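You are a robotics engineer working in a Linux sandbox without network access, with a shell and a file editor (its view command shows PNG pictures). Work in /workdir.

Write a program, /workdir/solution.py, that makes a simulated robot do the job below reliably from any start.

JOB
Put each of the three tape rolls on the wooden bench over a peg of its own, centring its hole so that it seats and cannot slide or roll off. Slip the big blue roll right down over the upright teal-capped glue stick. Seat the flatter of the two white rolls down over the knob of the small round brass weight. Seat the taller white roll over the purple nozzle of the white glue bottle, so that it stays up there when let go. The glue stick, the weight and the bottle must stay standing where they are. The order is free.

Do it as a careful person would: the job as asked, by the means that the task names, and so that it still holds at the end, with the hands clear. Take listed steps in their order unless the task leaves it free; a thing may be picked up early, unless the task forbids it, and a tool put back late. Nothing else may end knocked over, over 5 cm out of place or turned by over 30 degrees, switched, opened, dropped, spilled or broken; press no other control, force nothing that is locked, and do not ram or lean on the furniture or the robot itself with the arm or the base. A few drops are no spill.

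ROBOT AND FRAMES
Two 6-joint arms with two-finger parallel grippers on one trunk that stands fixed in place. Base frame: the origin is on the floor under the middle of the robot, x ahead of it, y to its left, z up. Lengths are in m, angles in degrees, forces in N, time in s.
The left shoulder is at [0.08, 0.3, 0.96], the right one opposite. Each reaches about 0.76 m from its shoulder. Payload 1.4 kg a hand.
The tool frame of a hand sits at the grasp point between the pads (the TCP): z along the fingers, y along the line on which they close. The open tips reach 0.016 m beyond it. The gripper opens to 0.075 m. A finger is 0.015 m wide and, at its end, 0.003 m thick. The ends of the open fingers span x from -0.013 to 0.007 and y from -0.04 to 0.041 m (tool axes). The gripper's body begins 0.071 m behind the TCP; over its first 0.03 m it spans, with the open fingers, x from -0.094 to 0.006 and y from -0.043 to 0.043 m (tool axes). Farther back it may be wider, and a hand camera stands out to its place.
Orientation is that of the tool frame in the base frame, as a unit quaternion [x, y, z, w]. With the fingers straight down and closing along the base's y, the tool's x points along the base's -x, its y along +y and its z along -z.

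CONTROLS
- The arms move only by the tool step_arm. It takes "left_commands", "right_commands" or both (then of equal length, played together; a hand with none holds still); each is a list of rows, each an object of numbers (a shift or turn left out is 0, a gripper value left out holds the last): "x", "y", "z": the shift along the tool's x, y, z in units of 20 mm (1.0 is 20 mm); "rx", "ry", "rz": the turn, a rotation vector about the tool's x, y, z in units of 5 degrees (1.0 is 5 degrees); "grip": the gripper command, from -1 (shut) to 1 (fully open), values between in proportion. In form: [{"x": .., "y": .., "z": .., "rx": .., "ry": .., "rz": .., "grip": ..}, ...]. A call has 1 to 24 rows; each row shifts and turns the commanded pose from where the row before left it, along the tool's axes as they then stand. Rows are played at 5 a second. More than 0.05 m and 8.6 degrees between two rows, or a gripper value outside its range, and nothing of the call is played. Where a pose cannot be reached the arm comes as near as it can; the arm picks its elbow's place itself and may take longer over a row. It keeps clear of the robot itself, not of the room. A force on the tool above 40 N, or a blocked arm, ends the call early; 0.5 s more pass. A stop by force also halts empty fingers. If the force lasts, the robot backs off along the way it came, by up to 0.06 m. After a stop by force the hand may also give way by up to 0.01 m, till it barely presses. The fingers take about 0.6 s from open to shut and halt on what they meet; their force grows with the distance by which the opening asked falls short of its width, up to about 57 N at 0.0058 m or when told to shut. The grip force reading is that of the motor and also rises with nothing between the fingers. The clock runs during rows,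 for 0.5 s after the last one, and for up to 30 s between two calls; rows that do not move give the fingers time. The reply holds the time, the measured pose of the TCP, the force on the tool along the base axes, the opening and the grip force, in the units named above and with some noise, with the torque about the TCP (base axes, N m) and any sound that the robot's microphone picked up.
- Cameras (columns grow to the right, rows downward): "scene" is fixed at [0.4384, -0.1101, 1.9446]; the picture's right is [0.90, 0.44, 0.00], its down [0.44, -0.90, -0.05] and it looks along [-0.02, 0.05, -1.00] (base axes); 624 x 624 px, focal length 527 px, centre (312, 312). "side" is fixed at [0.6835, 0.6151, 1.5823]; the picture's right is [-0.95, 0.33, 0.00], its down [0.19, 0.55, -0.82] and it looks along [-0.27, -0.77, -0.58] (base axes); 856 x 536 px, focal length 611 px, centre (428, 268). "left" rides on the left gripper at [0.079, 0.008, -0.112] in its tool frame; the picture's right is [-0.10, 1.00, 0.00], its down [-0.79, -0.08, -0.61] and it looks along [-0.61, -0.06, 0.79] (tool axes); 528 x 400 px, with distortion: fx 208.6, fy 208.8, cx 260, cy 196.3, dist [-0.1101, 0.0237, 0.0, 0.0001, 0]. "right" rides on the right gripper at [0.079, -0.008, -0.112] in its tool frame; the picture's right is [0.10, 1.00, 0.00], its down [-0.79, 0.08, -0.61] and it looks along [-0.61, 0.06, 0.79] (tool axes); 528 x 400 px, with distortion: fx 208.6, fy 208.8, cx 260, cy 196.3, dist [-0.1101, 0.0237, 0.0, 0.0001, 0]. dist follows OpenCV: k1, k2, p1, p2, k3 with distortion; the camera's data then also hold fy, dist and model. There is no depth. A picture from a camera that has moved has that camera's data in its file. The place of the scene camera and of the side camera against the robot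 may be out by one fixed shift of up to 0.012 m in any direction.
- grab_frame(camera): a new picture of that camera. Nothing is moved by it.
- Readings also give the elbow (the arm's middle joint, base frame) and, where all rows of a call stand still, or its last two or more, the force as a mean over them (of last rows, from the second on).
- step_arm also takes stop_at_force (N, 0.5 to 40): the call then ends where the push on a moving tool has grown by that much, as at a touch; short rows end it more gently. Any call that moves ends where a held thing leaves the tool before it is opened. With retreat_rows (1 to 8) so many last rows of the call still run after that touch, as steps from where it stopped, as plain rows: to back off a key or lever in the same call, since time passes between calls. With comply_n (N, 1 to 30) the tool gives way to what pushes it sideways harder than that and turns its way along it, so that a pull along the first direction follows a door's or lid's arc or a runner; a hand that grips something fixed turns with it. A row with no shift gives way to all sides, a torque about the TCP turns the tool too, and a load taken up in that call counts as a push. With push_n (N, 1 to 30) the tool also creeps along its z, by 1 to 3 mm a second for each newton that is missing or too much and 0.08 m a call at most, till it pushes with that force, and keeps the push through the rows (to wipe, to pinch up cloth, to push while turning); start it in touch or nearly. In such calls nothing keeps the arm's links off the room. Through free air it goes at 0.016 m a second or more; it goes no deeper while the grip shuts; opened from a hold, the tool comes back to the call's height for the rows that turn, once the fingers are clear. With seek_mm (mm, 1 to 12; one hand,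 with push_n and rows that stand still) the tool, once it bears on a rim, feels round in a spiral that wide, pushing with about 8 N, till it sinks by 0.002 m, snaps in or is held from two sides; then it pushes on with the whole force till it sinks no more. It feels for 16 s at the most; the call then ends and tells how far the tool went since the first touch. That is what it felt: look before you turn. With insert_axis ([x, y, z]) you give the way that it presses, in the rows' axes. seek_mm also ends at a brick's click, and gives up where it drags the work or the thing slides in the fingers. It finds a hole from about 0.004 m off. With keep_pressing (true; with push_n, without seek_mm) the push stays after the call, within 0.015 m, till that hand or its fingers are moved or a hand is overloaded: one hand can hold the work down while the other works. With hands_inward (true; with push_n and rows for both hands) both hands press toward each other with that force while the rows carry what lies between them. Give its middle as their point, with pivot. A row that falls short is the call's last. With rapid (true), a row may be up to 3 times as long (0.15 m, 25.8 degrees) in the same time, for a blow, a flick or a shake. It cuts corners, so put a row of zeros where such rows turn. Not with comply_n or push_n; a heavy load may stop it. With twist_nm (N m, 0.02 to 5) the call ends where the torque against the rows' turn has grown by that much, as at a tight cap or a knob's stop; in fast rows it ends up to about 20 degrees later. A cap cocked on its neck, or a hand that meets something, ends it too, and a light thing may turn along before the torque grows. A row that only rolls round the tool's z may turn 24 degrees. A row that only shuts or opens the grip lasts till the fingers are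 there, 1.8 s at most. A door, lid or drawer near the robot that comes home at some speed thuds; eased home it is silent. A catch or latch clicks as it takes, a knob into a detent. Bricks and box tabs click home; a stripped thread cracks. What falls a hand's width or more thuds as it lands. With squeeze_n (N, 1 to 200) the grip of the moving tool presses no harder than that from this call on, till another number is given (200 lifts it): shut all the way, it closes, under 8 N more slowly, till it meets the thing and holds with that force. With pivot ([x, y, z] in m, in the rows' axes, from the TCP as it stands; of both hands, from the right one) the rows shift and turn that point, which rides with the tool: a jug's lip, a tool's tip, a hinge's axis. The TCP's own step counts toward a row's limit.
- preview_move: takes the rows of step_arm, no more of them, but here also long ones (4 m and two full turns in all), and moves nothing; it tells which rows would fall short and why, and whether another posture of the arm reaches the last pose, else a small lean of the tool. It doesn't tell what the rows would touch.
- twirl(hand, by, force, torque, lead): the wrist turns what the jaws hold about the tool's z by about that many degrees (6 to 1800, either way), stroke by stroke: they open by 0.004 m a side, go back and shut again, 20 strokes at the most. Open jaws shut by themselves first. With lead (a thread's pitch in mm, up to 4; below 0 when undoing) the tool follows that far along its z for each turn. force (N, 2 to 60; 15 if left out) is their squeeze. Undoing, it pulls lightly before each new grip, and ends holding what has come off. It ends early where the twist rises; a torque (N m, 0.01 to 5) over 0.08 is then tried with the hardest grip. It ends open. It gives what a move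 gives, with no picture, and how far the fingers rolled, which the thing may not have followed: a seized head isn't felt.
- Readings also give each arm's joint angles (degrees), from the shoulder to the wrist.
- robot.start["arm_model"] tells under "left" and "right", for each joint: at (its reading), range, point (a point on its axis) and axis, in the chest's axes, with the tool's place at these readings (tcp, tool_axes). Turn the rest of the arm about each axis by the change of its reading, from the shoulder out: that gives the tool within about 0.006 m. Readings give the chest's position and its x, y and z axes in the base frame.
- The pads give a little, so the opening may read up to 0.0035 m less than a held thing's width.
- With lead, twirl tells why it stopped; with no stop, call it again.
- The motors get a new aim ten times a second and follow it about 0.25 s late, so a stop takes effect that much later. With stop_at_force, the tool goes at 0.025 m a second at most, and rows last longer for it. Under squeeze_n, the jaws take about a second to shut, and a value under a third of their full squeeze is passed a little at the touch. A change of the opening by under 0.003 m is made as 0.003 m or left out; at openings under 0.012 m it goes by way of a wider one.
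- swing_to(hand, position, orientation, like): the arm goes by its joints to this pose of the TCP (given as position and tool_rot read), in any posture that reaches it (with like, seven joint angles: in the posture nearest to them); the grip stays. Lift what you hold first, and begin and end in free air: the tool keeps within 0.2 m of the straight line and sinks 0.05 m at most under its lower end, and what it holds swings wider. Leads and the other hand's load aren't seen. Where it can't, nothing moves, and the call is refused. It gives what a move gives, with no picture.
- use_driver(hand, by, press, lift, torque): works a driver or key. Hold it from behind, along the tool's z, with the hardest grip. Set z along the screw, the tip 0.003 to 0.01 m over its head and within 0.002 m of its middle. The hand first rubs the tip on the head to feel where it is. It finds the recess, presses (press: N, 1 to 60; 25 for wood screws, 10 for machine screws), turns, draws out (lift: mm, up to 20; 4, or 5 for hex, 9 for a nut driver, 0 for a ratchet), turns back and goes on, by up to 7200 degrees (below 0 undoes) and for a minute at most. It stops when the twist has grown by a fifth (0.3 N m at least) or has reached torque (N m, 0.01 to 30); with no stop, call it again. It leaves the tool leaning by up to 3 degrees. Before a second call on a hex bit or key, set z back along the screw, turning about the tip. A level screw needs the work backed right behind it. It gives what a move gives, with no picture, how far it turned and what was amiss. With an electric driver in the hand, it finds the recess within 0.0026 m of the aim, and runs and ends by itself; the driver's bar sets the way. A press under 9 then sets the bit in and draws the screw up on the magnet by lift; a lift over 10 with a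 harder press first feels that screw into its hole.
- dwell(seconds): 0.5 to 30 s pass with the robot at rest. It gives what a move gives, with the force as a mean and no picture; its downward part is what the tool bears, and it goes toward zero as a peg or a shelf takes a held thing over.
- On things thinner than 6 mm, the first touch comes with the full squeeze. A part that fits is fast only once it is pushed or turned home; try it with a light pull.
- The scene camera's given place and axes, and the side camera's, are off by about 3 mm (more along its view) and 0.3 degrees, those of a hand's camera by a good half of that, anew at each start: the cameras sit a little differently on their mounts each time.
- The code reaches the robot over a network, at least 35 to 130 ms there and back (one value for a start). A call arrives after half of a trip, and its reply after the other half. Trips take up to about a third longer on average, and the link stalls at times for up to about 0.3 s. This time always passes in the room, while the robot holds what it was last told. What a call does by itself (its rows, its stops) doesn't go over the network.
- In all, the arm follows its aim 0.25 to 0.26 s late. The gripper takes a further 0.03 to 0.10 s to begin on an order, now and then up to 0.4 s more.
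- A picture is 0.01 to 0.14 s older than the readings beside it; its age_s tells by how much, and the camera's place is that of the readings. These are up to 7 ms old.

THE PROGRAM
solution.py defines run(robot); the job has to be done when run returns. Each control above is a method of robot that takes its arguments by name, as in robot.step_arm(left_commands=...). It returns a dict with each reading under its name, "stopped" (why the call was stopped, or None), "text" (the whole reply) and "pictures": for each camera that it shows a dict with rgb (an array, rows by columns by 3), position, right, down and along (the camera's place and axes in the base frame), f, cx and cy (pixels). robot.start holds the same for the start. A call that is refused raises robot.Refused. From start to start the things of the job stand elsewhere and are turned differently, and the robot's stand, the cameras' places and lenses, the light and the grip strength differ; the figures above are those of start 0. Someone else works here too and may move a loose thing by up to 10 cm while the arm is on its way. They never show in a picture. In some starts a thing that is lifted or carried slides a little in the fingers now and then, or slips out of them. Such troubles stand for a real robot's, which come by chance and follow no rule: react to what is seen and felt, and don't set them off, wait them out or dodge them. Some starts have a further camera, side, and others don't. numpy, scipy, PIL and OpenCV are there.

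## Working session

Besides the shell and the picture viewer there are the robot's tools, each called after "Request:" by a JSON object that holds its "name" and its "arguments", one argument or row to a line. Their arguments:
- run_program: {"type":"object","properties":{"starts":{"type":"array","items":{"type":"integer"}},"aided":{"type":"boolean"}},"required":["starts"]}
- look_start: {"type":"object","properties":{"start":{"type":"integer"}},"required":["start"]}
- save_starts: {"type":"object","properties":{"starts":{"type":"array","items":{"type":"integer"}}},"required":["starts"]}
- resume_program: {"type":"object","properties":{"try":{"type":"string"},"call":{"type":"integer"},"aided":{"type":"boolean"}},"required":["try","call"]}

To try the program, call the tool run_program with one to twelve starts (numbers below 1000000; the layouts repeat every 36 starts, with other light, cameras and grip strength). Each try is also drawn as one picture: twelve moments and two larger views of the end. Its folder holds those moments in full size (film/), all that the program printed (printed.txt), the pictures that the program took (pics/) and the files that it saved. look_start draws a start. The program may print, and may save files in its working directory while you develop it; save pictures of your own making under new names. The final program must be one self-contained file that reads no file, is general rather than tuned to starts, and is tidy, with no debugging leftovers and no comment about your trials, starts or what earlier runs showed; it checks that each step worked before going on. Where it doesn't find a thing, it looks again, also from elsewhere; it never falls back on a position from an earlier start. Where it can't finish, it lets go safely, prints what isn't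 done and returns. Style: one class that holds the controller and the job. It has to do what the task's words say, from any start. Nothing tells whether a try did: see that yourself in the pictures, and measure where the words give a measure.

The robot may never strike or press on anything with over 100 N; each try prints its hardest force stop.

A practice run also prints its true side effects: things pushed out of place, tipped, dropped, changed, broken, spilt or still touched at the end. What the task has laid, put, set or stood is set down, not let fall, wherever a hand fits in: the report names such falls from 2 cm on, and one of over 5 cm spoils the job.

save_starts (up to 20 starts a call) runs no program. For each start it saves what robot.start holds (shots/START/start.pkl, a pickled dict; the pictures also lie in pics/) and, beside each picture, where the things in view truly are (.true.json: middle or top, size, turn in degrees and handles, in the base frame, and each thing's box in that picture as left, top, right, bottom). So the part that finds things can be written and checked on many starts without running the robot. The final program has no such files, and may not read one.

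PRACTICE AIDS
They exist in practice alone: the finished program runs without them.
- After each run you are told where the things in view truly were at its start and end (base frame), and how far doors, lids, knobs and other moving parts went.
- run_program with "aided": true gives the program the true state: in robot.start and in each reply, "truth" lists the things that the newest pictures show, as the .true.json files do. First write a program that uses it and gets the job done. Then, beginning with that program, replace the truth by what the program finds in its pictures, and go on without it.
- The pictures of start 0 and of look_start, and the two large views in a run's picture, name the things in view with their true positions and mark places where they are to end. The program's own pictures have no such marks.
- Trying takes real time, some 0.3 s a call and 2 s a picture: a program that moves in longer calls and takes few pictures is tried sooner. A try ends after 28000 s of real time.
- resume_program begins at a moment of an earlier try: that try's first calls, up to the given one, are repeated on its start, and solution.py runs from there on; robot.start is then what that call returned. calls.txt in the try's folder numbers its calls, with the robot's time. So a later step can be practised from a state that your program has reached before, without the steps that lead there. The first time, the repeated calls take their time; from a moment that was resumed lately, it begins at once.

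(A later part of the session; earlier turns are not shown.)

View /workdir/runs/043_start2074/film.png

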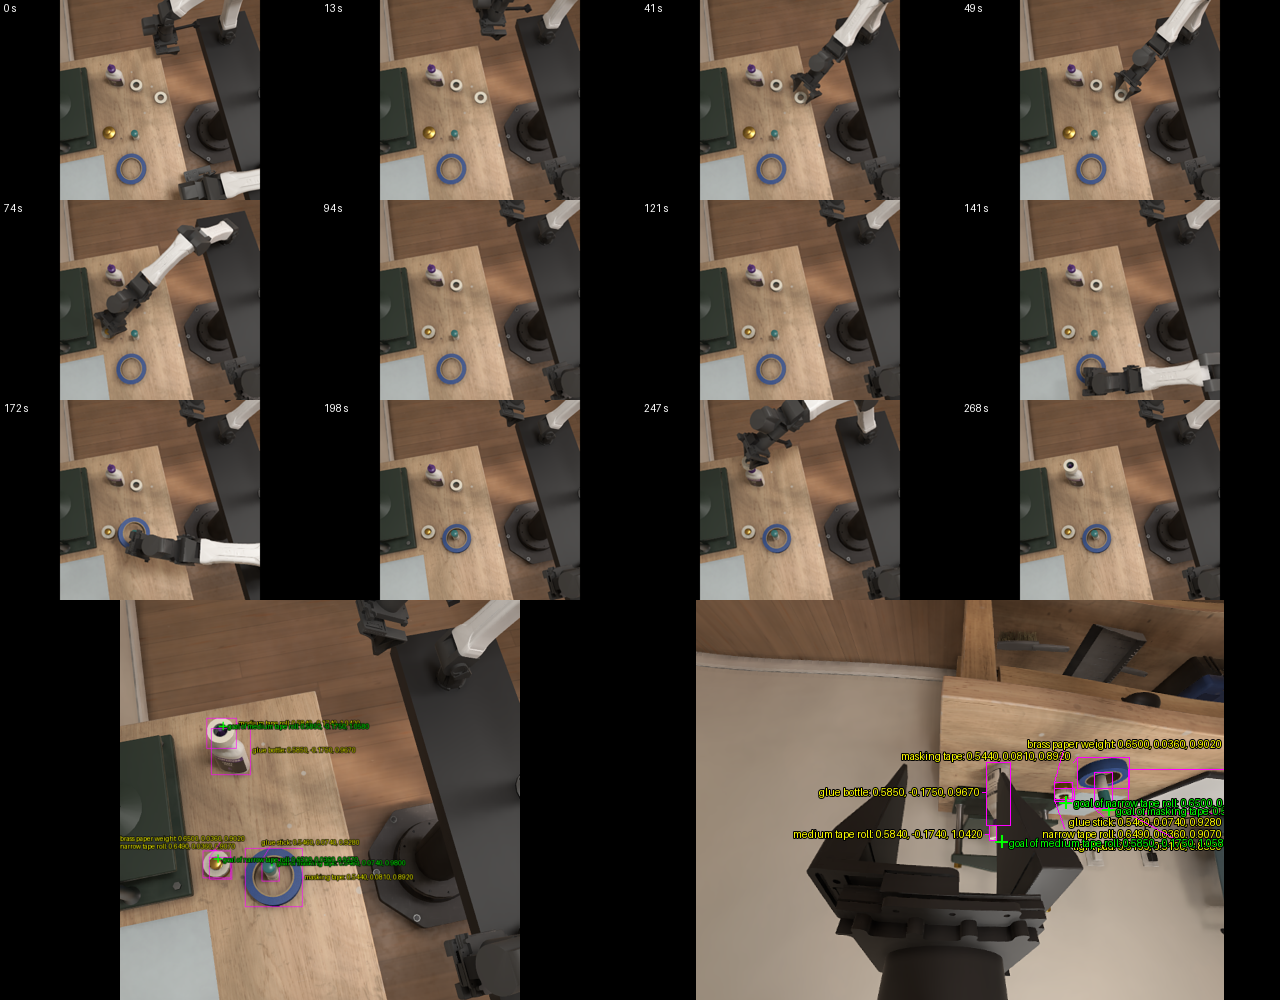

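```bash
cd /workdir && cmp solution.py runs/043_start2074/solution.py && cmp solution.py runs/041_start2076/solution.py && echo "same file in all three batches"; grep -H . runs/04[123]_start*/printed.txt
```

```text
same file in all three batches
runs/041_start2079/printed.txt:Setback: the blue roll has left the fingers.
runs/041_start2079/printed.txt:Setback: the blue roll has left the fingers.
runs/041_start2080/printed.txt:Setback: the left arm was stopped: stopped in row 6 (left hand): the held thing left the tool; the commanded pose is now the measured one.
runs/041_start2080/printed.txt:Setback: the blue roll has left the fingers.
runs/043_start2074/printed.txt:Setback: the blue roll has left the fingers.
```

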